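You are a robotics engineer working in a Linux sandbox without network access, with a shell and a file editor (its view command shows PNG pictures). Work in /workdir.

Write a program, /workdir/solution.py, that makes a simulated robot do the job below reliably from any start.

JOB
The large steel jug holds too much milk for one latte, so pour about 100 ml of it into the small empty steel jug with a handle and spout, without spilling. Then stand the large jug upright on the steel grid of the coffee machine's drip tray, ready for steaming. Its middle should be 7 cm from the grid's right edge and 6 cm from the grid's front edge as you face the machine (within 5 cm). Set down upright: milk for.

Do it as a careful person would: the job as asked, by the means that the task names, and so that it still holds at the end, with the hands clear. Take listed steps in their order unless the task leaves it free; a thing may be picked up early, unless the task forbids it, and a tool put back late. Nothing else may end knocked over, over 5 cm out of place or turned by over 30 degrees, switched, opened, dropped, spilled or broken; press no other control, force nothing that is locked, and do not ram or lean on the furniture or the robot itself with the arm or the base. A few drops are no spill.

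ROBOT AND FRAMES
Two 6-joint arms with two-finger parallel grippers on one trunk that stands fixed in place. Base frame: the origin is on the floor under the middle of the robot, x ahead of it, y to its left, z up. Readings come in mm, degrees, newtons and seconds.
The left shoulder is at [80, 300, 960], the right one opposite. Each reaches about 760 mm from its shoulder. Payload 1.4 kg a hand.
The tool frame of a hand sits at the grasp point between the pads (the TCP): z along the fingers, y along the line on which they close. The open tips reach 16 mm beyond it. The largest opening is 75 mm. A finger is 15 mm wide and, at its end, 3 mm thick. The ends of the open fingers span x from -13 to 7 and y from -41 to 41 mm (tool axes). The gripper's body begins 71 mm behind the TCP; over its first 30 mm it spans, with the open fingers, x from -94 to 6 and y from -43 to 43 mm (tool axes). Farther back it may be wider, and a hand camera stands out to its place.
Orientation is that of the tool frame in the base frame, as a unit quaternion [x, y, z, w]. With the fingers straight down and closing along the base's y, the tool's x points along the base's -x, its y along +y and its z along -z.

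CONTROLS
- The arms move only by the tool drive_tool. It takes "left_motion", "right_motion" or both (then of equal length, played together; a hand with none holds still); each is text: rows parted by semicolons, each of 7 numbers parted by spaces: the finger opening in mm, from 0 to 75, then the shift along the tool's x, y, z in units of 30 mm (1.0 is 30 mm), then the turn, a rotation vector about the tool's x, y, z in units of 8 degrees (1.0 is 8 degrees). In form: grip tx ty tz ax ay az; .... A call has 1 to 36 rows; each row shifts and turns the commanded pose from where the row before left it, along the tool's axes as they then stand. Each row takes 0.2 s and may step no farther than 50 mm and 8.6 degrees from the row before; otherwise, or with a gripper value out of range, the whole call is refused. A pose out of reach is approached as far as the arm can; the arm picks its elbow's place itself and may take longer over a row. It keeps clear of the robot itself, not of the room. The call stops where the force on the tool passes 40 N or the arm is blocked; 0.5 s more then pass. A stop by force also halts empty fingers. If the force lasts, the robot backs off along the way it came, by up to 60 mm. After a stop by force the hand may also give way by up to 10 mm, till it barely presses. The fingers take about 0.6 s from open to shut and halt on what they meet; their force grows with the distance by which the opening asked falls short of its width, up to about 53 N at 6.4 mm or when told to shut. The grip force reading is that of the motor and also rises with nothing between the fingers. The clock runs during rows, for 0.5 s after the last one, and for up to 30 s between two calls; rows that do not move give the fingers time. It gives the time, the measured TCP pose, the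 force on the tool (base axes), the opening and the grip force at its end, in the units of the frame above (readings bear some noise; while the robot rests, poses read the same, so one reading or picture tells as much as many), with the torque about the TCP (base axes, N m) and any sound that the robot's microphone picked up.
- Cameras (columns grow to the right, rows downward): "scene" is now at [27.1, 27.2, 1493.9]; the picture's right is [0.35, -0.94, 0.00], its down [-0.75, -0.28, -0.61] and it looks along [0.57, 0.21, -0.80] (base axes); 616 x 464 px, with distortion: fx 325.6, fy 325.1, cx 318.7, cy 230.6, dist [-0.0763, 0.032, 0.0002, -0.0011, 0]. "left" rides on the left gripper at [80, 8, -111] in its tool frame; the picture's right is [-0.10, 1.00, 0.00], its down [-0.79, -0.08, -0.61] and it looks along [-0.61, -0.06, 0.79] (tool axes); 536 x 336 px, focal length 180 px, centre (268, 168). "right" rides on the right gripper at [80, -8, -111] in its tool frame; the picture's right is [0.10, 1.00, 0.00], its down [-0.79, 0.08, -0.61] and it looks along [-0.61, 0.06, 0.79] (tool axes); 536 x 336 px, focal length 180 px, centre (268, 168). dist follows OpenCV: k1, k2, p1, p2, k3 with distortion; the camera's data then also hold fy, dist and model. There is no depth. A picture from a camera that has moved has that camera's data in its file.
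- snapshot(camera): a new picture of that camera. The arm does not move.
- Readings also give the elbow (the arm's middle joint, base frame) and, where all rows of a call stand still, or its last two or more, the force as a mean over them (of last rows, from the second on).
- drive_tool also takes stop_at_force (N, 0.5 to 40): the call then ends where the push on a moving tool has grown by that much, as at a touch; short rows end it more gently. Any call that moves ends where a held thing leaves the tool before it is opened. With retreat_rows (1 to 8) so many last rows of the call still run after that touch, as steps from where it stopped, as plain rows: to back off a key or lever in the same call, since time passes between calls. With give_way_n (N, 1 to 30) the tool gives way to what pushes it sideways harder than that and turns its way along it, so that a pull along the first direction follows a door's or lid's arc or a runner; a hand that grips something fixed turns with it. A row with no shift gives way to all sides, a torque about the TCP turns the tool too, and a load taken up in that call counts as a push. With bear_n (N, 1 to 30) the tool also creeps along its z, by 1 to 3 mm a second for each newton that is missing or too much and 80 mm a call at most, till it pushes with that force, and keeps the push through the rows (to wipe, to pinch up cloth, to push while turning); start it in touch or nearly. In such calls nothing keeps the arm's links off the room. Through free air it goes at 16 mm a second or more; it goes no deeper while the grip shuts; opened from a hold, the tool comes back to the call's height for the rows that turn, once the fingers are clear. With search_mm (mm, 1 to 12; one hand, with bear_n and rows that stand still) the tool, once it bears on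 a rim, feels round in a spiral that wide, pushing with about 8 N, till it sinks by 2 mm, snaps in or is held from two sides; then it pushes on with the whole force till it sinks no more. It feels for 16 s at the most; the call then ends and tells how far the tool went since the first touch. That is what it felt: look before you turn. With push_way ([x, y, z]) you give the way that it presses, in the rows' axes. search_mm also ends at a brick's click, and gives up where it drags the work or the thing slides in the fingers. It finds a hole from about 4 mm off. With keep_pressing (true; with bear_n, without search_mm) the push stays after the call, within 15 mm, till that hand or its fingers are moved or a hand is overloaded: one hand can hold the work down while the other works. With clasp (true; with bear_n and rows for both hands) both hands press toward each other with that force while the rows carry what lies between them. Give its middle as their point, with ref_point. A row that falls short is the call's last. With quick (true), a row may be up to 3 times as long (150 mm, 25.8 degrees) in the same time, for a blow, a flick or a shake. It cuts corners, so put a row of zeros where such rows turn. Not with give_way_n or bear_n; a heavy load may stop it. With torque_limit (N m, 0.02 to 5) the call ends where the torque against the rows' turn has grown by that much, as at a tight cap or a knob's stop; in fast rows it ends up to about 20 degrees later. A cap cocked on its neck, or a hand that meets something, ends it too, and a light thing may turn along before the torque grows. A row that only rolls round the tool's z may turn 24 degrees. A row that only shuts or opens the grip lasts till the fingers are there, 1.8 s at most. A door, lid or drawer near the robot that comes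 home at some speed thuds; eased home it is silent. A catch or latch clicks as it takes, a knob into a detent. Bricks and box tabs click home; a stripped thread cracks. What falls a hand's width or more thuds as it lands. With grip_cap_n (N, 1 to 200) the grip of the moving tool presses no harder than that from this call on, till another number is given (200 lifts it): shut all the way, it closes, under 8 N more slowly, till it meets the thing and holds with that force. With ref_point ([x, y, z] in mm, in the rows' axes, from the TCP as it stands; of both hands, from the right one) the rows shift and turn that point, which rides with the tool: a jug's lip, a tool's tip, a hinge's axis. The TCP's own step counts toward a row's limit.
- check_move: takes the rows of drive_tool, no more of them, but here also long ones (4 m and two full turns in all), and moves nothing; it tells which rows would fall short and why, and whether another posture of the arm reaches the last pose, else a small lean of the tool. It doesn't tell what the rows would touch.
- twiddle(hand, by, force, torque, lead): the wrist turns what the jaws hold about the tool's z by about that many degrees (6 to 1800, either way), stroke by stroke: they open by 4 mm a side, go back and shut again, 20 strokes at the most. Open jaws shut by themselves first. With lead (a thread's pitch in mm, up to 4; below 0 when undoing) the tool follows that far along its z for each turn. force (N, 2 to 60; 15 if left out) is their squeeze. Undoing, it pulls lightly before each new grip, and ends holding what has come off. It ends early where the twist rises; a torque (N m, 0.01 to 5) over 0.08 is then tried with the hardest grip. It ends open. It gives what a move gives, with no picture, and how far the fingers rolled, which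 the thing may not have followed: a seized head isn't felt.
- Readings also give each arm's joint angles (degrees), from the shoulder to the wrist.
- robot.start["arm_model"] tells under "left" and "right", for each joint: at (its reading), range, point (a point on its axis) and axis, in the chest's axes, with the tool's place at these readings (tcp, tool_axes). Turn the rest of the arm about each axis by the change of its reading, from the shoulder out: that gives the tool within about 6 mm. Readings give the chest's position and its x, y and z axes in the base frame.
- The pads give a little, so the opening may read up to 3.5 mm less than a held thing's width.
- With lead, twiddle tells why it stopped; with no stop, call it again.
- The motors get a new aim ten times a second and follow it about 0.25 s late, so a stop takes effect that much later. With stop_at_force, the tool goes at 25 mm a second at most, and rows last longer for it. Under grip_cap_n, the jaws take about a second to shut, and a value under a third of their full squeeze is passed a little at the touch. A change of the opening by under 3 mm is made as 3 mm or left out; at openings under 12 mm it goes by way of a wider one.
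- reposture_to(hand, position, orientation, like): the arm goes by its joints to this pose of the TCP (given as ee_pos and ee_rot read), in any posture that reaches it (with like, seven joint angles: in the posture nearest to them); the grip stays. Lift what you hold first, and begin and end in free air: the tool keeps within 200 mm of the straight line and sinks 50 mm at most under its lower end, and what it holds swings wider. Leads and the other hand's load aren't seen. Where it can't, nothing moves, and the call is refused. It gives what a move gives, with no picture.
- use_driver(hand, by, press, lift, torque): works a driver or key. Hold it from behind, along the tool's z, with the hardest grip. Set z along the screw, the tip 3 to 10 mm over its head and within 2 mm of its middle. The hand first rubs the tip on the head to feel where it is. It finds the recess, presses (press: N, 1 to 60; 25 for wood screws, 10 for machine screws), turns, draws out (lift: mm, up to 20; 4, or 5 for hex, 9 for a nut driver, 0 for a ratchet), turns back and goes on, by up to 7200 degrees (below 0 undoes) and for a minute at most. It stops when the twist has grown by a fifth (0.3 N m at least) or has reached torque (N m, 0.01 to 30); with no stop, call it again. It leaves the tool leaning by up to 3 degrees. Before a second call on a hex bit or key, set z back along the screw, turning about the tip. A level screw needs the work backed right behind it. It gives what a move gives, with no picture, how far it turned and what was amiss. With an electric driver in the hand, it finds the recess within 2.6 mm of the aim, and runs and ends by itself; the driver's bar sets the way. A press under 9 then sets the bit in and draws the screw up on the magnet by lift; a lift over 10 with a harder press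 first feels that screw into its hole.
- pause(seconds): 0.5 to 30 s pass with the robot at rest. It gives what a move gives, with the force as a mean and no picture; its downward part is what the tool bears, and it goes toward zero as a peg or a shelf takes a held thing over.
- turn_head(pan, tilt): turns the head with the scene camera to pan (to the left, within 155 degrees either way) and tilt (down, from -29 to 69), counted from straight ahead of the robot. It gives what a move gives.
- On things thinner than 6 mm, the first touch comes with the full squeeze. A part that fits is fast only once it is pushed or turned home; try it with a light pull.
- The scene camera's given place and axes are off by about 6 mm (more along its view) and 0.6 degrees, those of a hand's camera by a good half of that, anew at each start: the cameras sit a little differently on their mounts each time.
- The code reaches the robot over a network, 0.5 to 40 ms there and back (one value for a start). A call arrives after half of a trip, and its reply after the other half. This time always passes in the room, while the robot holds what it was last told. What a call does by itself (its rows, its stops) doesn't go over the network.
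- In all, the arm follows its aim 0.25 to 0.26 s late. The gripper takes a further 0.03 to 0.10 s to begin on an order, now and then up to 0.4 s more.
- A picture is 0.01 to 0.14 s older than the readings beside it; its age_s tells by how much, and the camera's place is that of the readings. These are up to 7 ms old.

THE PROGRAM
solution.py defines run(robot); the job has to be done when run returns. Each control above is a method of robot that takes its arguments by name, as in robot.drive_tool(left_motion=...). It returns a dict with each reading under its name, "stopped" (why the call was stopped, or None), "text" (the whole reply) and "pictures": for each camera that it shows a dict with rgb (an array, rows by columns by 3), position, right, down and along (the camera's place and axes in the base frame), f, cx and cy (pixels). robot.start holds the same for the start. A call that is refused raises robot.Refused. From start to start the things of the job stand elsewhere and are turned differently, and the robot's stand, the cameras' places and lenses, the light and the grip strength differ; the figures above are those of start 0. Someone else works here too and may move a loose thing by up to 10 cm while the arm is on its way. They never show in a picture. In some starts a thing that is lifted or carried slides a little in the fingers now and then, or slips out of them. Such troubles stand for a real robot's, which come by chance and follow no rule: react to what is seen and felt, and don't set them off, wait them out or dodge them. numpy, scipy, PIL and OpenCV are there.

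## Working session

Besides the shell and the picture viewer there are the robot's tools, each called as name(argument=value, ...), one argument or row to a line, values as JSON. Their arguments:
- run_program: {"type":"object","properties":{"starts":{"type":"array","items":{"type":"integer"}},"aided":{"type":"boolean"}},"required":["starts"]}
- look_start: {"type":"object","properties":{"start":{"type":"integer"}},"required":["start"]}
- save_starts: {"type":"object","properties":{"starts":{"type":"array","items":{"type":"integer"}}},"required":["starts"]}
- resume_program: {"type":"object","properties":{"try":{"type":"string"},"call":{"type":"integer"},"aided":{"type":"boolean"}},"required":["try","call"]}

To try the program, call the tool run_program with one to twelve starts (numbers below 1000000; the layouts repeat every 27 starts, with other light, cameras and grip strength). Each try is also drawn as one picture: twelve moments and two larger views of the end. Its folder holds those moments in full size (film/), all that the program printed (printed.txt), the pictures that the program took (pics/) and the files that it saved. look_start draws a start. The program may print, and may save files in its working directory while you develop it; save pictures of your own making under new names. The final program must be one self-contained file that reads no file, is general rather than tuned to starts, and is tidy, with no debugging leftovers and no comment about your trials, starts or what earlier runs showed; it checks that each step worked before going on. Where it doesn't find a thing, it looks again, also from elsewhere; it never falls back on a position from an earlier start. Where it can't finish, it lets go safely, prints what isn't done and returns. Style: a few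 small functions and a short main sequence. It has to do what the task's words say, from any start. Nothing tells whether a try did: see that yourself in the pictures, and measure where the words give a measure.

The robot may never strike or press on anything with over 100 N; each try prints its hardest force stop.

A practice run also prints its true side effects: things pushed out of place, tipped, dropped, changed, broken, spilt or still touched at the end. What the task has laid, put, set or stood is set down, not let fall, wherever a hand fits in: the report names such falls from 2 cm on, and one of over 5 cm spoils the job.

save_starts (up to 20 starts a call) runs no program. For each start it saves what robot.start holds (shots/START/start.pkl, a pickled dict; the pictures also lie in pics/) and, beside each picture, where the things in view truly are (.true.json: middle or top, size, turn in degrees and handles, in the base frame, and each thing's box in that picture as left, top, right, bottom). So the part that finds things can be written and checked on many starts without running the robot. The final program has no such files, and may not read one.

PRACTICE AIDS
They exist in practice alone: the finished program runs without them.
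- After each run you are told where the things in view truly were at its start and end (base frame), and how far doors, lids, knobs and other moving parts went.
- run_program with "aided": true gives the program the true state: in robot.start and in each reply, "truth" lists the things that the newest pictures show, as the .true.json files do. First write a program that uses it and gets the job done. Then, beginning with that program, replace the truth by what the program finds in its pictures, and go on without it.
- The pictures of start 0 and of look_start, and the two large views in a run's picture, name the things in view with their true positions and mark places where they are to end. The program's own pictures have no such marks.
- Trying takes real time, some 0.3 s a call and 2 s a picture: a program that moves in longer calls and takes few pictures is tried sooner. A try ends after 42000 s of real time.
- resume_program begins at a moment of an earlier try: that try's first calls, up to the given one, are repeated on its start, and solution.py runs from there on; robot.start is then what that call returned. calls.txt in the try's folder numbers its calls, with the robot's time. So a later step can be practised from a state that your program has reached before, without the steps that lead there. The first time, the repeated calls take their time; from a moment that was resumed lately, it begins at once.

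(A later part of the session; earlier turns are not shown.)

```bash
cd /workdir/dev; cat v.py
```

```text
from k import *


# ---------------------------------------------------------------- shapes

# A jug's frame has its origin under its axis and x toward the handle; the small jug is the large one scaled.
SMALL = np.diag([0.82, 0.82, 0.82, 1.0])
LIP = np.array([-55.7, 0.0, 109.0])
# The machine's frame has its origin on the grid's front right corner, x to the back and y to the left.
GRID_HEIGHT = COUNTER + 61
MACHINE_EDGES = [
    [(-39, 0, -4), (-39, 268, -4)], [(-41, -22, -59), (-41, 290, -59)], [(109, 0, 0), (109, 160, 0)],
    [(109, 0, 0), (-37, 0, 0), (-41, 0, -55)], [(91, 268, 0), (-37, 268, 0), (-41, 268, -55)],
    [(-41, 84, -57), (-41, 84, -41), (-41, 184, -41), (-41, 184, -57)],
    [(0, 0, 186), (0, 268, 186)], [(0, 0, 294), (0, 268, 294)],
    [(0, 202, 214), (0, 260, 214), (0, 260, 252), (0, 202, 252), (0, 202, 214)]]


def ring(radius, azimuth, height):
    azimuth = np.radians(azimuth)
    return np.stack(np.broadcast_arrays(radius * np.cos(azimuth), radius * np.sin(azimuth), height), -1)


def wall_radius(height):
    return np.interp(height, [6, 50, 95], [44.0, 41.3, 39.3])


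def rim(around):
    spout = np.exp(-((180 - np.abs(around)) / 17.4) ** 3)
    return ring(41.2 + 14.5 * spout, around, 105.2 + 4.1 * spout)


def body_curves(eye):
    """The sides and the foot of a jug as they show from a point in its frame."""
    facing, height = np.degrees(np.arctan2(eye[1], eye[0])), np.linspace(6, 95, 14)
    radius = wall_radius(height)
    half = np.degrees(np.arccos(np.clip((radius - 0.053 * (eye[2] - height)) / np.hypot(*eye[:2]), -1, 1)))
    return [ring(radius, facing + half, height), ring(radius, facing - half, height),
            ring(43.3, facing + np.linspace(-0.9, 0.9, 20) * half[0], 1.5)]


def handle_curves():
    bend = np.linspace(0, np.pi / 2, 4)
    profile = np.r_[np.linspace([42, 0, 97], [64.5, 0, 96.4], 6),
                    np.c_[67.6 + 8.5 * np.sin(bend), 0 * bend, 87.9 + 8.5 * np.cos(bend)],
                    np.linspace([76.1, 0, 84], [72.4, 0, 27], 10)]
    return [profile + 8.9 * Y, profile - 8.9 * Y, np.linspace([72.4, -6, 27], [72.4, 6, 27], 4)]


def sticker_curves():
    around, height = np.linspace(-126, -54, 13), np.linspace(15, 23, 3)
    return ([ring(wall_radius(edge) + 0.3, around, edge) for edge in (14, 24)]
            + [ring(wall_radius(height) + 0.3, end, height) for end in around[[0, -1]]])


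def strokes(curves):
    """The points of some curves and their tangents."""
    return np.vstack(curves), np.vstack([np.gradient(curve, axis=0) for curve in curves])


def bare_jug_outline(eye, more=()):
    """The visible edges of a jug without its handle, which the fingers cover when it is held."""
    points, tangents = strokes([rim(np.r_[-180:-140:3.0, -140:140:7.0, 140:181:3.0]), *body_curves(eye),
                                *sticker_curves(), *more])
    toward = (eye - points) / np.linalg.norm(eye - points, axis=1)[:, None]
    x, y, z = (points[:, None] + toward[:, None] * np.arange(6, 130, 4)[:, None]).T
    behind = ((np.hypot(x, y) < 42.5 - 0.06 * z) & (z > 0) & (z < 103)).any(0)
    under_spout = (points[:, 0] < -30) & (points[:, 2] > 45) & (points[:, 2] < 100)
    return points[~behind & ~under_spout], tangents[~behind & ~under_spout]


def jug_outline(eye):
    return bare_jug_outline(eye, handle_curves())


def unblocked(eye, targets, centres, radii):
    """Whether each target shows from the eye past some balls."""
    ray = (targets - eye)[..., None, :]
    along = (((centres - eye) * ray).sum(-1) / np.square(ray).sum(-1)).clip(0, 1)
    return (np.linalg.norm(eye + along[..., None] * ray - centres, axis=-1) > radii).all(-1)


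def partly_hidden(shape, pose, centres, radii):
    """A shape at about this pose, without what some balls hide of it."""
    def outline(eye):
        points, tangents = shape(eye)
        shown = unblocked(eye, points, apply(inverse(pose), centres), radii / np.linalg.norm(pose[:3, 0]))
        return (points[shown], tangents[shown]) if shown.sum() > 20 else (points, tangents)
    return outline


def machine_outline(eye):
    return strokes([np.linspace(a, b, int(np.linalg.norm(np.subtract(a, b)) / 10) + 3)[1:-1]
                    for edge in MACHINE_EDGES for a, b in zip(edge, edge[1:])])


# ---------------------------------------------------------------- seeing

class View:
    """A picture with its camera, and how strongly edges of twelve directions run through each pixel."""

    def __init__(self, picture):
        self.picture, self.eye = picture, np.array(picture["position"], float)
        grey = np.log(picture["rgb"].astype(np.float32).mean(2) + 12)
        gx, gy, gxx, gxy, gyy = (gaussian_filter(grey, 1.0, order=order)
                                 for order in [(0, 1), (1, 0), (0, 2), (1, 1), (2, 0)])
        angle = np.arange(12, dtype=np.float32)[:, None, None] * np.float32(np.pi / 12)
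        c, s = np.cos(angle), np.sin(angle)
        strength = np.hypot(c * gx + s * gy, c * c * gxx + 2 * c * s * gxy + s * s * gyy)
        strength /= strength + 0.04
        self.edges = {0: strength - 0.7 * np.roll(strength, 6, 0)}
        for blur in (1, 2, 4):
            self.edges[blur] = np.array([cv2.GaussianBlur(layer, (0, 0), blur) for layer in self.edges[0]])

    def pixels(self, points):
        camera = self.picture
        seen = (points - self.eye) @ np.array([camera["right"], camera["down"], camera["along"]]).T
        depth = np.maximum(seen[..., 2], 1.0)
        x, y = seen[..., 0] / depth, seen[..., 1] / depth
        k1, k2, p1, p2, k3 = camera.get("dist", np.zeros(5))
        r2 = np.minimum(x * x + y * y, 2.0)
        gain = 1 + r2 * (k1 + r2 * (k2 + r2 * k3))
        x, y = x * gain + 2 * p1 * x * y + p2 * (r2 + 2 * x * x), y * gain + p1 * (r2 + 2 * y * y) + 2 * p2 * x * y
        return camera["cx"] - 0.5 + camera["f"] * x, camera["cy"] - 0.5 + camera.get("fy", camera["f"]) * y

    def brightness(self, points, colours=slice(3)):
        layer = np.log(self.picture["rgb"][..., colours].mean(2) + 12)
        return map_coordinates(layer, self.pixels(points)[::-1], order=1, mode="nearest")

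    def match(self, poses, outline, blur):
        """How well an outline lies on the picture's edges at each pose."""
        points, tangents = outline
        u, v = self.pixels(apply(poses, points))
        u2, v2 = self.pixels(apply(poses, points + 0.1 * tangents))
        layer = np.round(np.arctan2(u2 - u, v - v2) * 12 / np.pi) % 12
        return map_coordinates(self.edges[blur], [layer, v, u], order=1, cval=0.1).mean(-1)

    def eye_in(self, pose):
        return apply(inverse(pose), [self.eye])[0]

    def fit(self, shape, guess, spread, blurs=(4, 4, 2, 2, 2, 2, 1, 1, 1, 1, 0, 0, 0, 0, 0)):
        """The best pose of a shape and its match; spread is how far the guess may be off, in shifts and turns."""
        random = np.random.default_rng(0)

        def moved(change):
            change = change * spread
            return shift(*change[..., :3].T) @ guess @ shift(z=70) @ spin(change[..., 3:]) @ shift(z=-70)

        mean, covariance = np.zeros(6), np.eye(6)
        for index, blur in enumerate(blurs):
            outline = shape(self.eye_in(moved(mean)))
            changes = random.multivariate_normal(mean, covariance, 1500 if index < 2 else 400)
            scores = self.match(moved(changes), outline, blur) - 0.002 * np.square(changes).sum(1)
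            best = changes[np.argsort(-scores)[:30]]
            mean, covariance = best.mean(0), 1.4 * np.cov(best.T) + 1e-4 * np.eye(6)
        return moved(mean), self.match(moved(mean), outline, 0)


def grid(*axes):
    return [values.ravel() for values in np.meshgrid(*axes)]


def jug_candidates(view, scale, xs, ys):
    """Places on the counter where a jug of this scale fits the picture, each with its match."""
    x, y = grid(xs, ys)
    facing = np.degrees(np.arctan2(view.eye[1] - y, view.eye[0] - x))
    round_part = strokes([ring(41.2, np.arange(0, 360, 9), 105.2), *body_curves(np.array([500, 0, 600]))])
    scores = view.match(shift(x, y, COUNTER) @ turn(Z, facing) @ scale, round_part, 1)
    found = []
    for _ in range(4):
        peak = scores.argmax()
        scores[np.hypot(x - x[peak], y - y[peak]) < 40] = -1
        near = shift(*grid(x[peak] + np.arange(-12, 13, 4), y[peak] + np.arange(-6, 7, 3), COUNTER))
        trials = []
        for yaw in np.arange(0, 360, 8.0):
            poses = near @ turn(Z, yaw) @ scale
            matches = view.match(poses, jug_outline(view.eye_in(poses[0])), 0)
            trials.append((matches.max(), poses[matches.argmax()]))
        guess = max(trials, key=lambda trial: trial[0])[1]
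        found.append(view.fit(jug_outline, guess, [5, 5, 0, 0, 0, 6], (1, 1, 0, 0, 0)))
    return found


def find_jugs(view, machine, scales):
    """The pose and match of each jug; no two may be the same thing, and a jug's steel mirrors the counter."""
    xs, ys = np.arange(350, machine[0, 3] - 55, 5), np.arange(-500, 500, 5)
    counter = np.median(view.brightness(np.stack(grid(xs[::5], ys[::5], COUNTER), -1)))

    def rated(pose, match):
        wall = np.mean(view.brightness(apply(pose, np.vstack(body_curves(view.eye_in(pose))[:2]) * [0.8, 0.8, 0.7])))
        return pose, match * (pose[0, 3] < xs[-1]) - 0.2 * max(counter - wall - 0.35, 0)

    choices = product(*([rated(*found) for found in jug_candidates(view, scale, xs, ys)] for scale in scales))
    apart = [choice for choice in choices
             if all(np.linalg.norm(a[0][:2, 3] - b[0][:2, 3]) > 70 for a, b in combinations(choice, 2))]
    return max(apart, key=lambda choice: sum(match for _, match in choice))


def find_machine(view):
    poses = shift(*grid(np.arange(640, 820, 8), np.arange(-500, 400, 6), GRID_HEIGHT))
    guess = poses[view.match(poses, machine_outline(None), 2).argmax()]
    return view.fit(machine_outline, guess, [10, 10, 0, 0, 0, 1.5], (2, 2, 1, 1, 1, 0, 0))


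# ---------------------------------------------------------------- the milk

def inside_of_jug():
    """The middles of the 2 mm cubes that fill the large jug."""
    x, y, z = grid(np.arange(-57, 45, 2.0), np.arange(-45, 46, 2.0), np.arange(3, 110, 2.0))
    spout = np.hypot(*rim(np.degrees(np.arctan2(y, x)))[:, :2].T) - 40
    inside = np.hypot(x, y) < wall_radius(z) - 1.8 + spout * np.clip((z - 60) / 49, 0, 1) ** 2
    return np.c_[x, y, z][inside]


CUBES, CUBE_ML = inside_of_jug(), 0.008
BLUE = slice(2, 3)  # milk in shadow differs from the steel most in this colour


def tilt_for(volume):
    """The tilt at which so much milk just reaches the lip."""
    tilts = np.arange(85, 15, -1.0)
    below = [((CUBES - LIP) @ [np.sin(angle), 0, np.cos(angle)] < 0).sum() for angle in np.radians(tilts)]
    return np.interp(volume, CUBE_ML * np.array(below), tilts)


def milk_volume(view, jug):
    """The milk in a nearly upright jug, from the line where it meets the far wall, and that line's contrast."""
    eye, levels = view.eye_in(jug), np.arange(10, 88, 0.25)[:, None]
    around = np.degrees(np.arctan2(-eye[1], -eye[0])) + np.linspace(-50, 50, 41)
    edge = ring(wall_radius(levels) - 1, around, levels)
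    edge[..., 2] -= edge[..., :2] @ jug[2, :2]
    at_rim = edge + (eye - edge) * (105 - edge[..., 2:]) / (eye[2] - edge[..., 2:])
    visible = np.hypot(at_rim[..., 0], at_rim[..., 1]) < 36
    below, above = (view.brightness(apply(jug, edge + offset * Z), BLUE) for offset in (-1.5, 1.5))
    rise = below - above
    contrast = gaussian_filter((rise.clip(-0.3, 0.3) * visible).sum(1) / np.maximum(visible.sum(1), 20), 2)
    level = levels[contrast.argmax(), 0]
    return CUBE_ML * ((level - CUBES[:, 2]) / 2 + 0.5).clip(0, 1).sum(), contrast.max()
```

```bash
cd /workdir/dev; cat p.py m.py
```

```text
from v import *


# ---------------------------------------------------------------- planning

Grasp = namedtuple("Grasp", "hand tool by_handle")  # tool: its pose in the jug's frame
Room = namedtuple("Room", "eye machine small large", defaults=[None])

# Obstacles are upright prisms with rounded corners: x, y and z ranges, and the radius.
MACHINE_SOLIDS = [(-32, 300, -25, 293, -61, -12, 0), (120, 300, -25, 293, 0, 450, 0), (-5, 300, -25, 293, 182, 450, 0),
                  (66, 66, 75, 75, 158, 190, 40), (26, 26, 7, 7, 70, 190, 8), (76, 76, 204, 204, 0, 190, 34),
                  (-30, 300, 293, 900, -61, 60, 0), (-30, 300, -600, -60, -61, 40, 0)]
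SMALL_SOLIDS = [(0, 0, 0, 0, 0, 88, 36), (30, 60, -4, 4, 20, 81, 5), (-40, -30, 0, 0, 65, 90, 7)]
LARGE_SOLIDS = [(0, 0, 0, 0, 0, 108, 44), (-50, 72, 0, 0, 25, 108, 9)]
BASE_SOLIDS = [(320, 2000, -2000, 2000, 0, COUNTER - 15, 0), (-100, 30, -130, 130, 0, 1600, 50)]
# The hand and the held jug are sets of balls: x, y, z and the radius.
HAND_BALLS = np.array([(x, side * y, z, r) for side in (1, -1) for x, y, z, r in
                       [(0, 20, 4, 12), (-12, 26, -24, 22), (-36, 28, -60, 36), (-44, 20, -95, 42)]]
                      + [(-44, 0, -135, 38), (95, 0, -122, 20), (55, 0, -132, 14), (15, 0, -140, 14)])
JUG_BALLS = np.array([(*point, 8) for height in (10, 40, 70, 98)
                      for point in ring(wall_radius(height) - 6, np.arange(0, 360, 45), height)]
                     + [(-49, 0, 103, 7), (-41, 0, 86, 7), (70, 0, 32, 9), (72, 0, 62, 9)])
# A level hand pinches the flat top of the handle from the side, so that rolling the wrist pours.
# Where the handle can't be reached, a pinch on the rim serves to stand the jug elsewhere first.
GRASPS = ([Grasp(hand, shift(51 / np.cos(np.radians(slant)), 0, 94)
                 @ tool_axes(side * (slant - 90), 0, -side * 90.0), True)
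           for hand in SIDE for side in (1, -1) for slant in (2, 13, 24)]
          + [Grasp(hand, turn(Z, azimuth) @ shift(39, 0, 99) @ tool_axes(side * 90.0, 38), False)
             for hand in SIDE for side in (1, -1) for azimuth in (-132, -104, -76, -48, 48, 76, 104, 132)])
SKIM, CLEAR = 18.0, 120.0  # lifts for moving the jug on the counter, and over the small jug
AZIMUTHS = np.arange(0, 360, 12.0)


def distance(frame, solids, points):
    """From each point to the nearest of some prisms."""
    back = inverse(frame)
    local = points @ back[:3, :3].T + back[:3, 3]
    x, y, z = local[..., 0], local[..., 1], local[..., 2]
    return np.min([np.hypot(np.maximum(np.hypot(x - x.clip(x0, x1), y - y.clip(y0, y1)) - radius, 0),
                            z - z.clip(z0, z1)) for x0, x1, y0, y1, z0, z1, radius in solids], 0)


def clearance(room, centres, radii):
    obstacles = [(np.eye(4), BASE_SOLIDS), (room.machine, MACHINE_SOLIDS), (room.small, SMALL_SOLIDS), (room.large, LARGE_SOLIDS)]
    return (np.min([distance(frame, solids, centres) for frame, solids in obstacles if frame is not None], 0) - radii).min(-1)


def arm_balls(hand, angles):
    tool, places, axes = chain(hand, angles)
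    forearm = places[..., 2:3, :] + np.linspace(0, 1, 5)[:, None] * (places[..., 3:4, :] - places[..., 2:3, :])
    wrist = places[..., 4:5, :] + SIDE[hand] * np.array([[0], [72]]) * axes[..., 4:5, :]
    return (np.concatenate([apply(tool, HAND_BALLS[:, :3]), forearm, wrist], -2),
            np.r_[HAND_BALLS[:, 3], 55, 45, 40, 40, 45, 48, 44])


def risk(room, hand, tools, jugs=None):
    """Grows as tool poses near a joint's limit or an obstacle; infinite where they can't be taken."""
    angles = joints(hand, tools)
    usable = slack(angles) > 7
    gap = clearance(room, *arm_balls(hand, angles[usable]))
    if jugs is not None:
        gap = np.minimum(gap, clearance(room, apply(jugs[usable], JUG_BALLS[:, :3]), JUG_BALLS[:, 3]))
    risks = np.full(usable.shape, np.inf)
    risks[usable] = np.where(gap > 6, (12 / slack(angles[usable])) ** 2 + (12 / np.maximum(gap, 6)) ** 2, np.inf)
    return risks


def carry_risk(room, grasp, jugs):
    return risk(room, grasp.hand, jugs @ grasp.tool, jugs)


def leaning(tool):
    """The level hand rolled back: the jug's wall then rests on the lower finger, and a loose grip lets it swing little."""
    return shift(*tool[:3, 3]) @ tool_axes(azimuth_of(tool[:, 2]), 0, np.sign(tool[2, 1]) * (90 + LEAN))


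def approach(tool):
    """The tool's poses on the way to a grasp: looking from above, before the jug, close to it and on it."""
    looking = shift(z=85 + 90 * tool[..., 2, 2]) @ tool @ shift(15, 0, -62)
    return np.stack([looking, tool @ shift(-6, 0, -62), tool @ shift(z=-30), tool], -3)


def pick_risk(room, grasp, jugs):
    reaching = risk(room, grasp.hand, approach(jugs @ grasp.tool)).max(-1)
    return np.maximum(reaching, carry_risk(room, grasp, shift(z=SKIM) @ jugs)) + 4 * (not grasp.by_handle)


def skim_risk(room, grasp, jug, stations):
    """The risk of moving the jug low over the counter to each station."""
    start, ends = (joints(grasp.hand, shift(z=SKIM) @ pose @ grasp.tool) for pose in (jug, stations))
    tools = chain(grasp.hand, np.linspace(start, ends, 9))[0]
    return carry_risk(room, grasp, tools @ inverse(grasp.tool)).max(0)


def pour_poses(small, azimuth, tilt, margin=14.0):
    """The jug tilted with its lip over the small one's mouth, as low as keeps the two apart."""
    tilted = shift(*small[:3, 3]) @ turn(Z, azimuth) @ shift(3, 0, 108) @ turn(Y, -np.asarray(tilt)) @ shift(*-LIP)
    raised = shift(z=np.arange(0, 130, 2.0)) @ tilted[..., None, :, :]
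    gaps = (distance(small, SMALL_SOLIDS, apply(raised, JUG_BALLS[:, :3])) - JUG_BALLS[:, 3]).min(-1)
    return shift(z=2.0 * (gaps < margin).sum(-1)) @ tilted


def in_sight(room, grasp, jugs, targets):
    """Whether the head camera sees the targets past the arm that holds the jug."""
    centres, radii = arm_balls(grasp.hand, joints(grasp.hand, jugs @ grasp.tool))
    return unblocked(room.eye, targets, centres, radii + 12)


def best(risks, options):
    return risks.min(), options[risks.argmin()]


def plan_pour(room, grasp):
    """The risk and the handle's azimuth of the best way to pour."""
    jugs = pour_poses(room.small, AZIMUTHS[:, None], [0, 30, 45, 60, 72.0])
    seen = (in_sight(room, grasp, jugs[:, 2], apply(jugs[:, 2], [105 * Z])[:, 0])
            & in_sight(room, grasp, jugs[:, 0], room.small[:3, 3] + 88 * Z))
    toward = room.eye[:2] - room.small[:2, 3]
    facing_away = jugs[:, 0, :2, 0] @ toward / np.linalg.norm(toward)
    height = apply(jugs[:, 2], [LIP])[:, 0, 2] - COUNTER - 108
    return best(carry_risk(room, grasp, jugs).max(-1) + np.where(seen, 0, np.inf) + 0.5 * (facing_away + 0.4) ** 2 + height / 60, AZIMUTHS)


def plan_gauge(room, grasp):
    """The risk and the jug's pose of the best way to show its inside to the head camera."""
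    ahead, sideways, azimuth = grid([225, 250], SIDE[grasp.hand] * np.array([0, 50]), AZIMUTHS)
    jugs = shift(room.eye[0] + ahead, room.eye[1] + sideways, room.eye[2] - 105 - 1.35 * np.hypot(ahead, sideways)) @ turn(Z, azimuth)
    seen = in_sight(room, grasp, jugs, jugs[:, :3, 3] + 105 * Z) & in_sight(room, grasp, jugs, jugs[:, :3, 3] + 10 * Z)
    return best(carry_risk(room, grasp, jugs) + np.where(seen, 0, np.inf) + np.hypot(ahead, sideways) / 200 - 1, jugs)


def way_in(jug):
    """The jug's poses from before the machine to just over its place on the grid."""
    return shift(np.array([-150, -120, -90, -60, -30, 0]), 0, np.array([50, 50, 40, 26, 22, 20])) @ jug[..., None, :, :]


def plan_place(room, grasp):
    """The risk and the jug's pose of the best way to stand it on the grid."""
    short, aside, azimuth = grid([0, 6, 12, 20], [6, 12, 18], AZIMUTHS)
    jugs = room.machine @ shift(GOAL[0] - short, GOAL[1] + aside) @ turn(Z, azimuth)
    way_out = risk(room, grasp.hand, jugs @ grasp.tool @ shift(z=-60))
    return best(np.maximum(carry_risk(room, grasp, way_in(jugs)).max(-1), way_out) + (short / 8) ** 2 + aside / 60, jugs)


def plan_showing(room, grasp, target):
    """The jug's pose before the machine in which the arm hides little of it from the head camera."""
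    turned = np.arange(-48, 49, 12.0)
    jugs = shift(z=25) @ way_in(target)[0] @ turn(Z, turned)
    marks = apply(jugs, ring(41, *grid(np.arange(0, 360, 45), [40, 105])))
    hidden = 1 - in_sight(room, grasp, jugs[:, None], marks).mean(1)
    return best(carry_risk(room, grasp, jugs) + 6 * hidden + np.abs(turned) / 30, jugs)[1]


def plan_stations(room, near, goal_risks):
    """Poses to stand the jug at, and for each the risk of going on from there to the goal."""
    x, y, azimuth = grid([420, 480], np.clip(near[1, 3], -120, 120) + np.arange(-240, 241, 60), AZIMUTHS)
    stations = shift(x, y, COUNTER) @ turn(Z, azimuth)
    risks = np.array([pick_risk(room, grasp, stations) for grasp in GRASPS])
    totals = np.array(goal_risks)
    for _ in range(3):
        onward = (risks + totals[:, None]).min(0) + 2 + np.abs(y - near[1, 3]) / 400
        totals = np.minimum(goal_risks, (risks + onward).min(1))
    return stations, onward


def plan_grasp(room, jug, goal_risks, misses):
    """The risk ahead, the number of the next grasp, and where to stand the jug if that one doesn't serve the goal."""
    stations, onward = plan_stations(room, jug, goal_risks)
    options = []
    for index, grasp in enumerate(GRASPS):
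        taking = pick_risk(room, grasp, jug) + 1.5 * misses[index] ** 2
        if taking < np.inf:
            moving, station = best(skim_risk(room, grasp, jug, stations) + pick_risk(room, grasp, stations) + onward, stations)
            options += [(taking + goal_risks[index], index, None), (taking + moving, index, station)]
    return min(options, key=lambda option: option[0], default=(np.inf, None, None))


def route(room, hand, start, end, held):
    """Tool poses from start to end: directly, or with the arm drawn in on the way if that is clearer."""
    middle = joints(hand, np.array([start, end])).mean(0)
    drawn_in = chain(hand, np.r_[middle[0], 0, 125, middle[1:4].sum() - 125, middle[4:]])[0]

    def crowding(tools):
        gap = clearance(room, *arm_balls(hand, joints(hand, tools)))
        if held is not None:
            gap = np.minimum(gap, clearance(room, apply(tools @ inverse(held), JUG_BALLS[:, :3]), JUG_BALLS[:, 3]))
        return np.square(np.maximum(25 - gap, 0)).sum()

    direct, around = joint_path(hand, [start, end]), joint_path(hand, [start, drawn_in, end])
    return around if room and crowding(around) + 100 < crowding(direct) else direct
from p import *


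# ---------------------------------------------------------------- moving

class Setback(Exception):
    """A step did not work; the robot has to draw back and look again."""


class Arm:
    """Drives one arm to wanted poses, aiming off by what its joints give, hold back and misread."""

    def __init__(self, robot, hand):
        self.robot, self.hand, self.reply = robot, hand, robot.start
        self.opening, self.weight, self.centre = OPEN, 0.0, np.zeros(3)
        self.bias, self.doubt = np.zeros(6), np.diag(JOINT_DOUBT ** 2)
        self.way_out = []  # the poses that lead back into free air
        self.take_stock()

    @property
    def read(self):
        pose = shift(*self.reply[self.hand + "_ee_pos"])
        pose[:3, :3] = Rotation.from_quat(self.reply[self.hand + "_ee_rot"]).as_matrix()
        return pose

    @property
    def fix(self):
        """Takes poses that go by the readings to the true ones."""
        angles = joints(self.hand, self.read)
        return chain(self.hand, angles + self.bias)[0] @ inverse(chain(self.hand, angles)[0])

    @property
    def at(self):
        return self.fix @ self.read

    @property
    def holding(self):
        return self.opening == 0 and self.reply[self.hand + "_opening"] > 1

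    @property
    def askew(self):
        """Whether the fingers stand wider than the jug's sheet steel is thick."""
        return self.holding and self.reply[self.hand + "_opening"] > 8

    @property
    def miss(self):
        """How far the tool is from the wanted pose, counting 2 mm for a degree."""
        offset, angle = step(self.at, self.want)
        return max(np.linalg.norm(offset), 2 * np.linalg.norm(angle))

    def calibrate(self, seen):
        """Learns the joints' bias from how the standing jug seems to lean and hover (a Kalman step)."""
        angles, jug = joints(self.hand, self.at), self.fix @ seen
        _, places, axes = chain(self.hand, angles)
        middle = apply(jug, [70 * Z])[0]
        effect = np.c_[axes[:, :2], np.radians(np.cross(axes, middle - places))[:, 2]].T
        error = np.r_[np.degrees(np.cross(jug[:3, 2], Z))[:2], COUNTER + 70 - middle[2]]
        gain = self.doubt @ effect.T @ inverse(effect @ self.doubt @ effect.T + np.diag([1.4, 1.4, 5.0]) ** 2)
        self.bias, self.doubt = self.bias + gain @ error, self.doubt - gain @ effect @ self.doubt
        self.angles = self.angles + gain @ error
        self.want = chain(self.hand, joints(self.hand, self.want) + gain @ error)[0]

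    def stay(self):
        """Makes the place where the arm has come to rest the wanted one."""
        self.want, self.trim, self.lag = self.at, np.zeros(6), np.zeros(6)
        self.angles = joints(self.hand, self.want)

    def aim_for(self, angles, weight):
        angles = angles - self.bias - sag(self.hand, angles, weight, self.centre)
        return chain(self.hand, np.clip(angles, JOINT_LOW + 1, JOINT_HIGH - 1))[0]

    def take_stock(self):
        """Infers the motors' aim from the readings."""
        self.stay()
        self.aim = self.aim_for(self.angles, self.weight)

    def follow(self, poses, weight=None, rest=2):
        """Goes through the poses, a row each, while the borne weight changes to the one given."""
        path = joints(self.hand, np.array(poses))
        if self.weight and slack(path).min() < -6:
            raise Setback(f"the {self.hand} arm can't carry the jug that way")
        weights = np.linspace(self.weight, self.weight if weight is None else weight, len(poses) + 1)[1:]
        aims = [self.aim]
        for angles, borne in zip(path + self.trim, weights):
            self.lag, self.angles = np.clip(self.lag + 2 * (angles - self.angles), -JOINT_LAG, JOINT_LAG), angles
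            aims += list(line(aims[-1], self.aim_for(angles + self.lag, borne), 45, 8.2))
        aims += [aims[-1]] * rest
        self.want, self.weight = poses[-1], weights[-1]
        for first in range(1, len(aims), 36):
            self.send(aims[first:first + 36])

    def send(self, aims):
        rows = []
        for aim in aims:
            offset, angle = step(self.aim, aim)
            rows.append(" ".join(f"{value:.5f}" for value in [self.opening, *offset / 30, *angle / 8]))
            self.aim = aim
        self.reply = self.robot.drive_tool(**{self.hand + "_motion": ";".join(rows)})
        if self.reply["stopped"]:
            self.weight *= self.holding
            self.take_stock()
            raise Setback(f"the {self.hand} arm stopped: {self.reply['stopped']}")
        if self.weight and not self.holding:
            self.weight = 0.0
            self.stay()
            raise Setback("the jug has left the fingers")

    def go(self, pose, mm=15.0, degrees=4.0, **options):
        self.follow(line(self.want, pose, mm, degrees), **options)

    def settle(self, mm=2.5):
        """Trims the aim until the readings agree with the wanted pose; for free air only."""
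        for gain in (0.8, 0.6, 0.5):
            if self.miss < mm:
                return
            error = joints(self.hand, self.want) - joints(self.hand, self.at)
            self.trim = self.trim + np.clip(gain * error, -1.2, 1.2)
            self.follow([self.want], rest=1)
        if self.miss > 10:
            self.stay()
            raise Setback(f"something holds the {self.hand} arm back")

    def grip(self, opening):
        self.opening = opening
        self.follow([self.want], rest=4)

    def release(self):
        """Takes the spring out of the joints, so that the hand stays where it is, and opens."""
        self.stay()
        self.follow([self.want], weight=0.0)
        self.grip(OPEN)
        back = self.want @ shift(z=-62)
        self.way_out = [back, shift(z=80) @ back]

    def leave(self, weight):
        while self.way_out:
            self.go(self.way_out.pop(0), mm=10, weight=weight * self.holding, rest=0)


class Hold:
    """The jug in a hand: turns wanted poses of the jug into poses of the tool, as pictures correct them."""

    def __init__(self, arm, grasp, jug):
        self.arm, self.grasp = arm, grasp
        self.offset = (jug @ grasp.tool)[:3, 3] - arm.at[:3, 3] - 3 * Z
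        arm.centre = apply(inverse(grasp.tool), [(3, 0, 40)])[0]

    @property
    def jug(self):
        return shift(*self.offset) @ self.arm.at @ inverse(self.grasp.tool)

    def tools(self, jugs):
        return shift(*-self.offset) @ jugs @ self.grasp.tool

    def balls(self):
        centres, radii = arm_balls(self.arm.hand, joints(self.arm.hand, self.arm.at))
        return centres + self.offset, radii

    def find(self, view, spread=14):
        """Sees where the jug is and how far it has turned in the fingers; the readings tell its height and tilt better."""
        shape = partly_hidden(bare_jug_outline, self.jug, *self.balls())
        jug, match = view.fit(shape, self.jug, [spread, spread, spread / 5, 0, 0, 5])
        if match < HELD_MATCH:
            raise Setback("the jug isn't seen in the hand")
        tool = self.grasp.tool
        turned = shift(*tool[:3, 3]) @ unshifted(inverse(jug) @ self.arm.at)
        self.grasp = self.grasp._replace(tool=turned)
        self.offset[:2] = (jug @ turned)[:2, 3] - self.arm.at[:2, 3]
        return jug
```

```bash
cd /workdir/dev; cat j.py spy.py
```

```text
from m import *


# ---------------------------------------------------------------- the job

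class Job:
    """The robot's arms and what it has found out so far."""

    def __init__(self, robot):
        self.robot, self.arms = robot, {hand: Arm(robot, hand) for hand in SIDE}
        self.room = self.jug = self.hold = None
        self.volume, self.poured, self.lead, self.steepest = USUAL_FILL, 0.0, POUR_LEAD, 0.0
        self.tipped = self.placed = False
        self.misses = np.zeros(len(GRASPS))  # how often each grasp has failed since the jug was last held

    def view(self, camera="scene"):
        return View(self.robot.snapshot(camera=camera)["pictures"][camera])


def weight_of(volume):
    return EMPTY_WEIGHT + 0.0101 * volume


def travel(job, arm, tool):
    """Takes the hand through free air to a pose; a jug held by its handle goes and arrives leaning back."""
    arm.leave(weight_of(job.volume))
    arm.trim = np.zeros(6)
    if arm.holding and job.hold.grasp.by_handle:
        arm.go(leaning(arm.want), degrees=3, rest=0)
        tool = leaning(tool)
    room = job.room and job.room._replace(large=None if job.hold else job.jug)
    arm.follow(route(room, arm.hand, arm.want, tool, job.hold.grasp.tool if arm.holding else None))


def carry(job, jug):
    arm, tool = job.hold.arm, job.hold.tools(jug)
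    travel(job, arm, tool)
    if arm.askew:
        raise Setback("the jug has swung round in the fingers")
    arm.go(tool, degrees=3)
    arm.settle(5)


def clear_view(job):
    """Swings both arms out to the sides; a jug that is still held goes along."""
    if job.hold and not job.hold.arm.holding:
        job.hold = None
    for arm in job.arms.values():
        if arm.opening == 0 and not (job.hold and job.hold.arm is arm):
            arm.release()
        side = SIDE[arm.hand]
        tool = shift(225, 535 * side, 1130) @ tool_axes(55 * side, 55)
        if arm.holding:
            held = job.hold.grasp.tool
            tool = shift(260, 600 * side, 1150) @ turn(Z, 55 * side - azimuth_of(held[:, 2])) @ unshifted(held)
        if not np.allclose(arm.want, tool, atol=0.1):
            travel(job, arm, tool)
        if arm.miss > 15:
            arm.take_stock()


def survey(job):
    """Finds the machine and the jugs that stand on the counter, turning the head until it sees them."""
    clear_view(job)
    for pan, tilt in HEAD_POSES:
        job.robot.turn_head(pan=pan, tilt=tilt)
        job.robot.pause(seconds=0.5)
        view = job.view()
        machine, machine_match = find_machine(view)
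        jugs = find_jugs(view, machine, [SMALL] if job.hold else [SMALL, np.eye(4)])
        if min(machine_match, *(match for _, match in jugs)) > STANDING_MATCH:
            job.room, job.jug = Room(view.eye, machine, jugs[0][0] @ inverse(SMALL)), None if job.hold else jugs[1][0]
            return
    raise Setback("the two jugs and the coffee machine aren't all in sight")


def sight_jug(job, arm, expected, spread, limit):
    """Finds the standing jug with the hand's camera, within a limit of where it is expected."""
    view, guesses = job.view(arm.hand), shift(z=np.array([0, -1.7, 1.7]) * spread[2]) @ inverse(arm.fix) @ expected
    seen, match = max((view.fit(jug_outline, guess, spread) for guess in guesses), key=lambda found: found[1])
    if match < CLOSE_MATCH:
        raise Setback("the jug isn't where it stood")
    arm.calibrate(seen)
    jug = arm.fix @ seen
    if np.linalg.norm(jug[:2, 3] - expected[:2, 3]) > limit:
        raise Setback("the jug has moved")
    return jug


def pick_up(job, grasp):
    """Homes in on the jug with the hand's camera, pinches it and lifts it just off the counter."""
    arm = job.arms[grasp.hand]
    look = approach(job.jug @ grasp.tool)[0]
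    travel(job, arm, look)
    arm.settle(5)
    jug = sight_jug(job, arm, job.jug, [16, 16, 12, 3, 3, 5], 45)
    _, before, _, pinch = approach(jug @ grasp.tool)
    if slack(joints(arm.hand, np.array([before, pinch]))).min() < 2:
        raise Setback("the jug is out of this hand's reach")
    arm.way_out = [look]
    arm.go(before)
    arm.settle(5)
    *_, close, pinch = approach(sight_jug(job, arm, jug, [3, 3, 3, 1.5, 1.5, 2], 14) @ grasp.tool)
    arm.way_out = [before, look]
    arm.go(close, mm=7)
    arm.settle()
    arm.go(pinch, mm=5)
    if arm.miss > 10:
        raise Setback("the fingers are caught on the jug")
    arm.grip(0)
    if not arm.holding:
        raise Setback("the fingers missed the jug")
    job.hold = Hold(arm, grasp, job.jug)
    low = shift(z=SKIM) @ arm.at
    carried = leaning(low) if grasp.by_handle else low
    arm.way_out = [carried, shift(z=carrying_height(grasp) - SKIM) @ carried]
    arm.go(low, mm=2, weight=weight_of(job.volume))


def carrying_height(grasp):
    return CLEAR if grasp.by_handle else 50


def set_down(job, place):
    """Lowers the jug from just above a place, leaves its weight to that, and lets go."""
    hold, arm = job.hold, job.hold.arm
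    arm.go(hold.tools(shift(z=4) @ place), mm=2.5, rest=0)
    arm.follow(line(arm.want, hold.tools(shift(z=-3) @ place), mm=0.7), weight=0.0)
    if hold.jug[2, 3] < place[2, 3] - 25:
        raise Setback("nothing bears the jug there")
    job.jug, job.hold = place, None
    arm.release()


def move_over(job, station):
    """Moves the jug low over the counter and stands it there."""
    arm = job.hold.arm
    arm.way_out = []
    arm.follow(joint_path(arm.hand, [arm.want, job.hold.tools(shift(z=SKIM) @ station)]))
    arm.way_out = [shift(z=50) @ arm.want]
    set_down(job, station)


def let_loose(job, place):
    """Lowers a jug that hangs askew onto its edge, and eases it upright with open fingers."""
    arm, tool = job.hold.arm, job.hold.tools(place)
    arm.go(leaning(shift(z=30) @ tool), mm=1, weight=0.0)
    job.jug, job.hold = place, None
    arm.grip(OPEN)
    arm.go(tool, mm=2.5, degrees=2)
    arm.release()


def stand_aside(job, goal_risks):
    """Stands the carried jug on the counter where another grasp can take it on."""
    hold, arm, height = job.hold, job.hold.arm, carrying_height(job.hold.grasp)
    stations, onward = plan_stations(job.room, job.room.small, goal_risks)
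    lowering = carry_risk(job.room, hold.grasp, shift(z=height) @ stations) + pick_risk(job.room, hold.grasp, stations)
    risk_ahead, station = best(lowering + onward, stations)
    if risk_ahead == np.inf:
        raise Setback("there is no free place for the jug")
    travel(job, arm, hold.tools(shift(z=height) @ station))
    arm.way_out = [arm.want]
    arm.go(shift(z=45 - height) @ arm.want, mm=8)
    if arm.askew:
        let_loose(job, station)
    else:
        arm.go(hold.tools(shift(z=SKIM) @ station), degrees=3)
        set_down(job, station)


def take_hold(job, goal_risk):
    """Gets the jug into a grasp that serves a goal, turning it on the counter first where need be."""
    for _ in range(6):
        if job.hold and not job.hold.arm.askew and goal_risk(job.room, job.hold.grasp) < np.inf:
            return
        goal_risks = [goal_risk(job.room, grasp) for grasp in GRASPS]
        if job.hold:
            stand_aside(job, goal_risks)
        else:
            risk_ahead, choice, station = plan_grasp(job.room, job.jug, goal_risks, job.misses)
            if risk_ahead == np.inf:
                raise Setback("no hand can get at the jug")
            job.misses[choice] += 1
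            pick_up(job, GRASPS[choice])
            job.misses[:] = 0
            if station is None:
                return
            move_over(job, station)
        survey(job)
    raise Setback("the jug didn't come into the right grasp")


def pour_risk(room, grasp):
    if not grasp.by_handle:
        return np.inf
    slanting = 25 * grasp.tool[0, 2] ** 2
    return plan_pour(room, grasp)[0] + plan_gauge(room, grasp)[0] + min(place_risk(room, grasp), 6) + slanting


def place_risk(room, grasp):
    return plan_place(room, grasp)[0] if grasp.by_handle else np.inf


def gauge(job):
    """Shows the jug to the head camera, reads how much milk it holds, and books what has left it."""
    hold = job.hold
    carry(job, plan_gauge(job.room, hold.grasp)[1])
    job.robot.pause(seconds=1.0)
    view = job.view()
    volume, contrast = milk_volume(view, hold.find(view, 18))
    if contrast < MILK_CONTRAST:
        raise Setback("the milk's level can't be made out")
    if job.tipped:
        job.poured += job.volume - volume
        job.lead = job.steepest - tilt_for(volume)
        print(f"Poured so far: {job.poured:.0f} ml")
    job.volume, job.tipped, hold.arm.weight = volume, False, weight_of(volume)


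def aim_at_small(job):
    """Checks that the small jug still stands where it did, and corrects the held jug's place by the same picture."""
    hold, stood, view = job.hold, job.room.small @ SMALL, job.view()
    centres, radii = hold.balls()
    shape = partly_hidden(jug_outline, stood, np.r_[centres, apply(hold.jug, [25 * Z, 55 * Z, 85 * Z])], np.r_[radii, 45, 45, 45])
    small, match = view.fit(shape, stood, [5, 5, 0, 0, 0, 4], (2, 1, 1, 1, 0, 0, 0))
    if match < HELD_MATCH or np.linalg.norm(small[:2, 3] - stood[:2, 3]) > 10:
        raise Setback("the small jug isn't where it stood")
    hold.find(view)


def tip(job, ready, steepest, volume_after):
    """Tilts the jug over the small one, first to just short of pouring, then on, and back."""
    hold, arm = job.hold, job.hold.arm
    azimuth = plan_pour(job.room, hold.grasp)[1]

    def tools(first, last, per_row, margin):
        tilts = np.linspace(first, last, int(abs(last - first) / per_row) + 2)
        return hold.tools(pour_poses(job.room.small, azimuth, tilts, margin))

    carry(job, pour_poses(job.room.small, azimuth, 0.0, 32))
    aim_at_small(job)
    arm.way_out = [arm.want]
    arm.follow(tools(0, ready, 2.5, 28))
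    arm.settle(5)
    aim_at_small(job)
    arm.go(tools(ready, ready, 1, 14)[0], mm=5)
    arm.settle(4)
    job.tipped, job.steepest = True, steepest
    arm.follow(tools(ready, steepest, 0.8, 14), weight=weight_of(volume_after), rest=POUR_ROWS)
    arm.follow(np.vstack([tools(steepest, ready, 3, 14), tools(ready, 0, 3.5, 28)]))
    arm.way_out = []


def pour(job):
    """Pours in rounds and reads the level after each; the first falls short on purpose and shows how the jug pours."""
    for _ in range(8):
        if not (job.hold and job.tipped) or job.hold.arm.askew:
            take_hold(job, pour_risk)
        gauge(job)
        if job.poured > PORTION - SHORTFALL:
            return
        if pour_risk(job.room, job.hold.grasp) < np.inf:
            volume_after = job.volume - (PORTION - job.poured) * (0.55 if job.poured < 20 else 1.0)
            ready = tilt_for(job.volume) + min(job.lead - POUR_LEAD, 0) - 5
            tip(job, ready, max(tilt_for(volume_after) + job.lead, job.steepest + 1.3), volume_after)
    raise Setback("the milk doesn't run")


def stand_on_grid(job):
    """Carries the jug to the machine, corrects its place there by a picture, and sets it down on the grid."""
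    hold, arm = job.hold, job.hold.arm
    carry(job, plan_showing(job.room, hold.grasp, plan_place(job.room, hold.grasp)[1]))
    hold.find(job.view())
    risk_ahead, target = plan_place(job.room, hold.grasp)
    if risk_ahead == np.inf:
        raise Setback("the jug has turned too far in the fingers")
    way = way_in(target)
    arm.follow(joint_path(arm.hand, [arm.want, *hold.tools(way[:2])]))
    arm.settle(5)
    arm.way_out = list(hold.tools(way[[5, 3, 1]]))
    arm.follow(np.vstack([line(a, b, mm=8) for a, b in zip(hold.tools(way[1:]), hold.tools(way[2:]))]))
    set_down(job, target)
    job.placed = True
    back = arm.way_out[0]
    arm.way_out = [back, shift(-60, 0, 30) @ back]


def stands_on_grid(job):
    clear_view(job)
    jug, match = job.view().fit(jug_outline, job.jug, [12, 12, 0, 0, 0, 8])
    off = apply(inverse(job.room.machine), [jug[:3, 3]])[0, :2] - GOAL
    return match > STANDING_MATCH and np.linalg.norm(off) < 45


def give_up(job):
    try:
        clear_view(job)
        if job.hold:
            stand_aside(job, np.zeros(len(GRASPS)))
            clear_view(job)
    except Setback as problem:
        print("Can't clear the hands:", problem)
    if job.poured < PORTION - SHORTFALL:
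        print(f"Not done: only about {job.poured:.0f} of {PORTION:.0f} ml are poured.")
    print("Not done: the large jug isn't seen standing on the grid.")


def run(robot):
    job = Job(robot)
    for _ in range(ATTEMPTS):
        try:
            if not job.placed:
                survey(job)
                if job.poured <= PORTION - SHORTFALL:
                    pour(job)
                take_hold(job, place_risk)
                stand_on_grid(job)
            if stands_on_grid(job):
                print(f"Done: about {job.poured:.0f} ml are poured, and the large jug stands on the grid.")
                return
            break
        except Setback as problem:
            print("Looking again:", problem)
    give_up(job)


import pickle, time
np.set_printoptions(suppress=True, linewidth=200, precision=1)
LOG = []
class Spy:
    def __init__(s, robot): s.robot = robot; s.start = robot.start; s.Refused = robot.Refused
    def __getattr__(s, name):
        def call(**kw):
            r = getattr(s.robot, name)(**kw)
            LOG.append(dict(call=name, kw=kw, r={k: v for k, v in r.items() if k != 'pictures'}))
            return r
        return call
def _wrap(owner, name, what):
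    f = owner[name] if isinstance(owner, dict) else getattr(owner, name)
    def g(*a, **k):
        LOG.append(dict(call='>' + name)); out = f(*a, **k); LOG.append(dict(call='<' + name, **what(a, out))); return out
    if isinstance(owner, dict): owner[name] = g
    else: setattr(owner, name, g)
_wrap(View, 'fit', lambda a, o: dict(shape=a[1].__name__ if a[1].__name__!='outline' else ('bare_masked' if abs(np.linalg.norm(a[2][:3,0])-1)<.01 else 'small_masked'), pts=apply(o[0], a[1](a[0].eye_in(o[0]))[0]).astype(np.float32) if len(LOG)<1e9 else 0, guess=a[2], spread=a[3], pose=o[0], match=o[1]))
_wrap(globals(), 'milk_volume', lambda a, o: dict(jug=a[1], out=o))
_wrap(globals(), 'find_jugs', lambda a, o: dict(machine=a[1], out=o))
_wrap(globals(), 'plan_grasp', lambda a, o: dict(risk=o[0], grasp=o[1], station=o[2]))
_wrap(globals(), 'tip', lambda a, o: dict(args=a[1:], reached=a[0].steepest, small=a[0].room.small))
for _n in ('pick_up', 'set_down', 'stand_on_grid', 'stand_aside'): _wrap(globals(), _n, lambda a, o: dict(target=a[0].jug, tool=a[0].hold and a[0].hold.grasp.tool.copy(), offset=a[0].hold and a[0].hold.offset.copy()))
_wrap(Arm, 'calibrate', lambda a, o: dict(hand=a[0].hand, bias=a[0].bias.copy(), jug=a[0].fix @ a[1]))
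_wrap(Hold, 'find', lambda a, o: dict(tool=a[0].grasp.tool.copy(), offset=a[0].offset.copy(), jug=a[0].jug))
_wrap(Job, '__init__', lambda a, o: globals().update(JOB=a[0]) or {})
def peek(job):
    """dev only: look into the small jug with a hand camera"""
    if job.hold or not job.placed: return
    s = job.room.small[:3, 3]; opts = []
    for hand in SIDE:
        cam = np.array([80, 8 * SIDE[hand], -111.]); along = np.array([-.61, -.06 * SIDE[hand], .79])
        for az in np.arange(-90, 91, 15.):
            for roll in (0, 180, 90, -90):
                for pitch in (10, 25, 40, 55, 70, 85):
                    T = tool_axes(az, pitch, roll); d = T[:3, :3] @ along
                    for el in (62,):
                        h = d[:2] / np.linalg.norm(d[:2]); ray = np.r_[h * np.cos(np.radians(el)), -np.sin(np.radians(el))]
                        ang = np.degrees(np.arccos(ray @ d)); inT = T[:3, :3].T @ ray
                        if ang > 32 or inT[0] < -.5: continue
                        opts.append((hand, shift(*(s + 86 * Z - 135 * ray - T[:3, :3] @ cam)) @ T))
    room = job.room
    rs = [risk(room, h, T[None])[0] + (30 / max(clearance(room, *arm_balls(h, joints(h, T))), 1)) ** 2 + 2 * (not job.arms[h].bias.any()) for h, T in opts]
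    if min(rs) > 6: return print('no peek')
    h, T = opts[int(np.argmin(rs))]; arm = job.arms[h]
    travel(job, arm, shift(z=40) @ T); arm.go(T); arm.settle(5); v = job.view(h)
    J, m = v.fit(jug_outline, inverse(arm.fix) @ room.small @ SMALL, [14, 14, 8, 2, 2, 5])
    LOG.append(dict(call='peek', pose=J, fix=arm.fix))
    J = J.copy(); out = milk_volume(v, J)
    print('PEEK', round(m, 2), round(out[0] * .82 ** 3), round(out[1], 3))
    arm.go(shift(z=60) @ T)
_run = run
def run(robot):
    try:
        _run(Spy(robot))
        try: peek(JOB)
        except Setback as e: print('peek failed', e)
    finally: pickle.dump(LOG, open('log.pkl', 'wb'))
```

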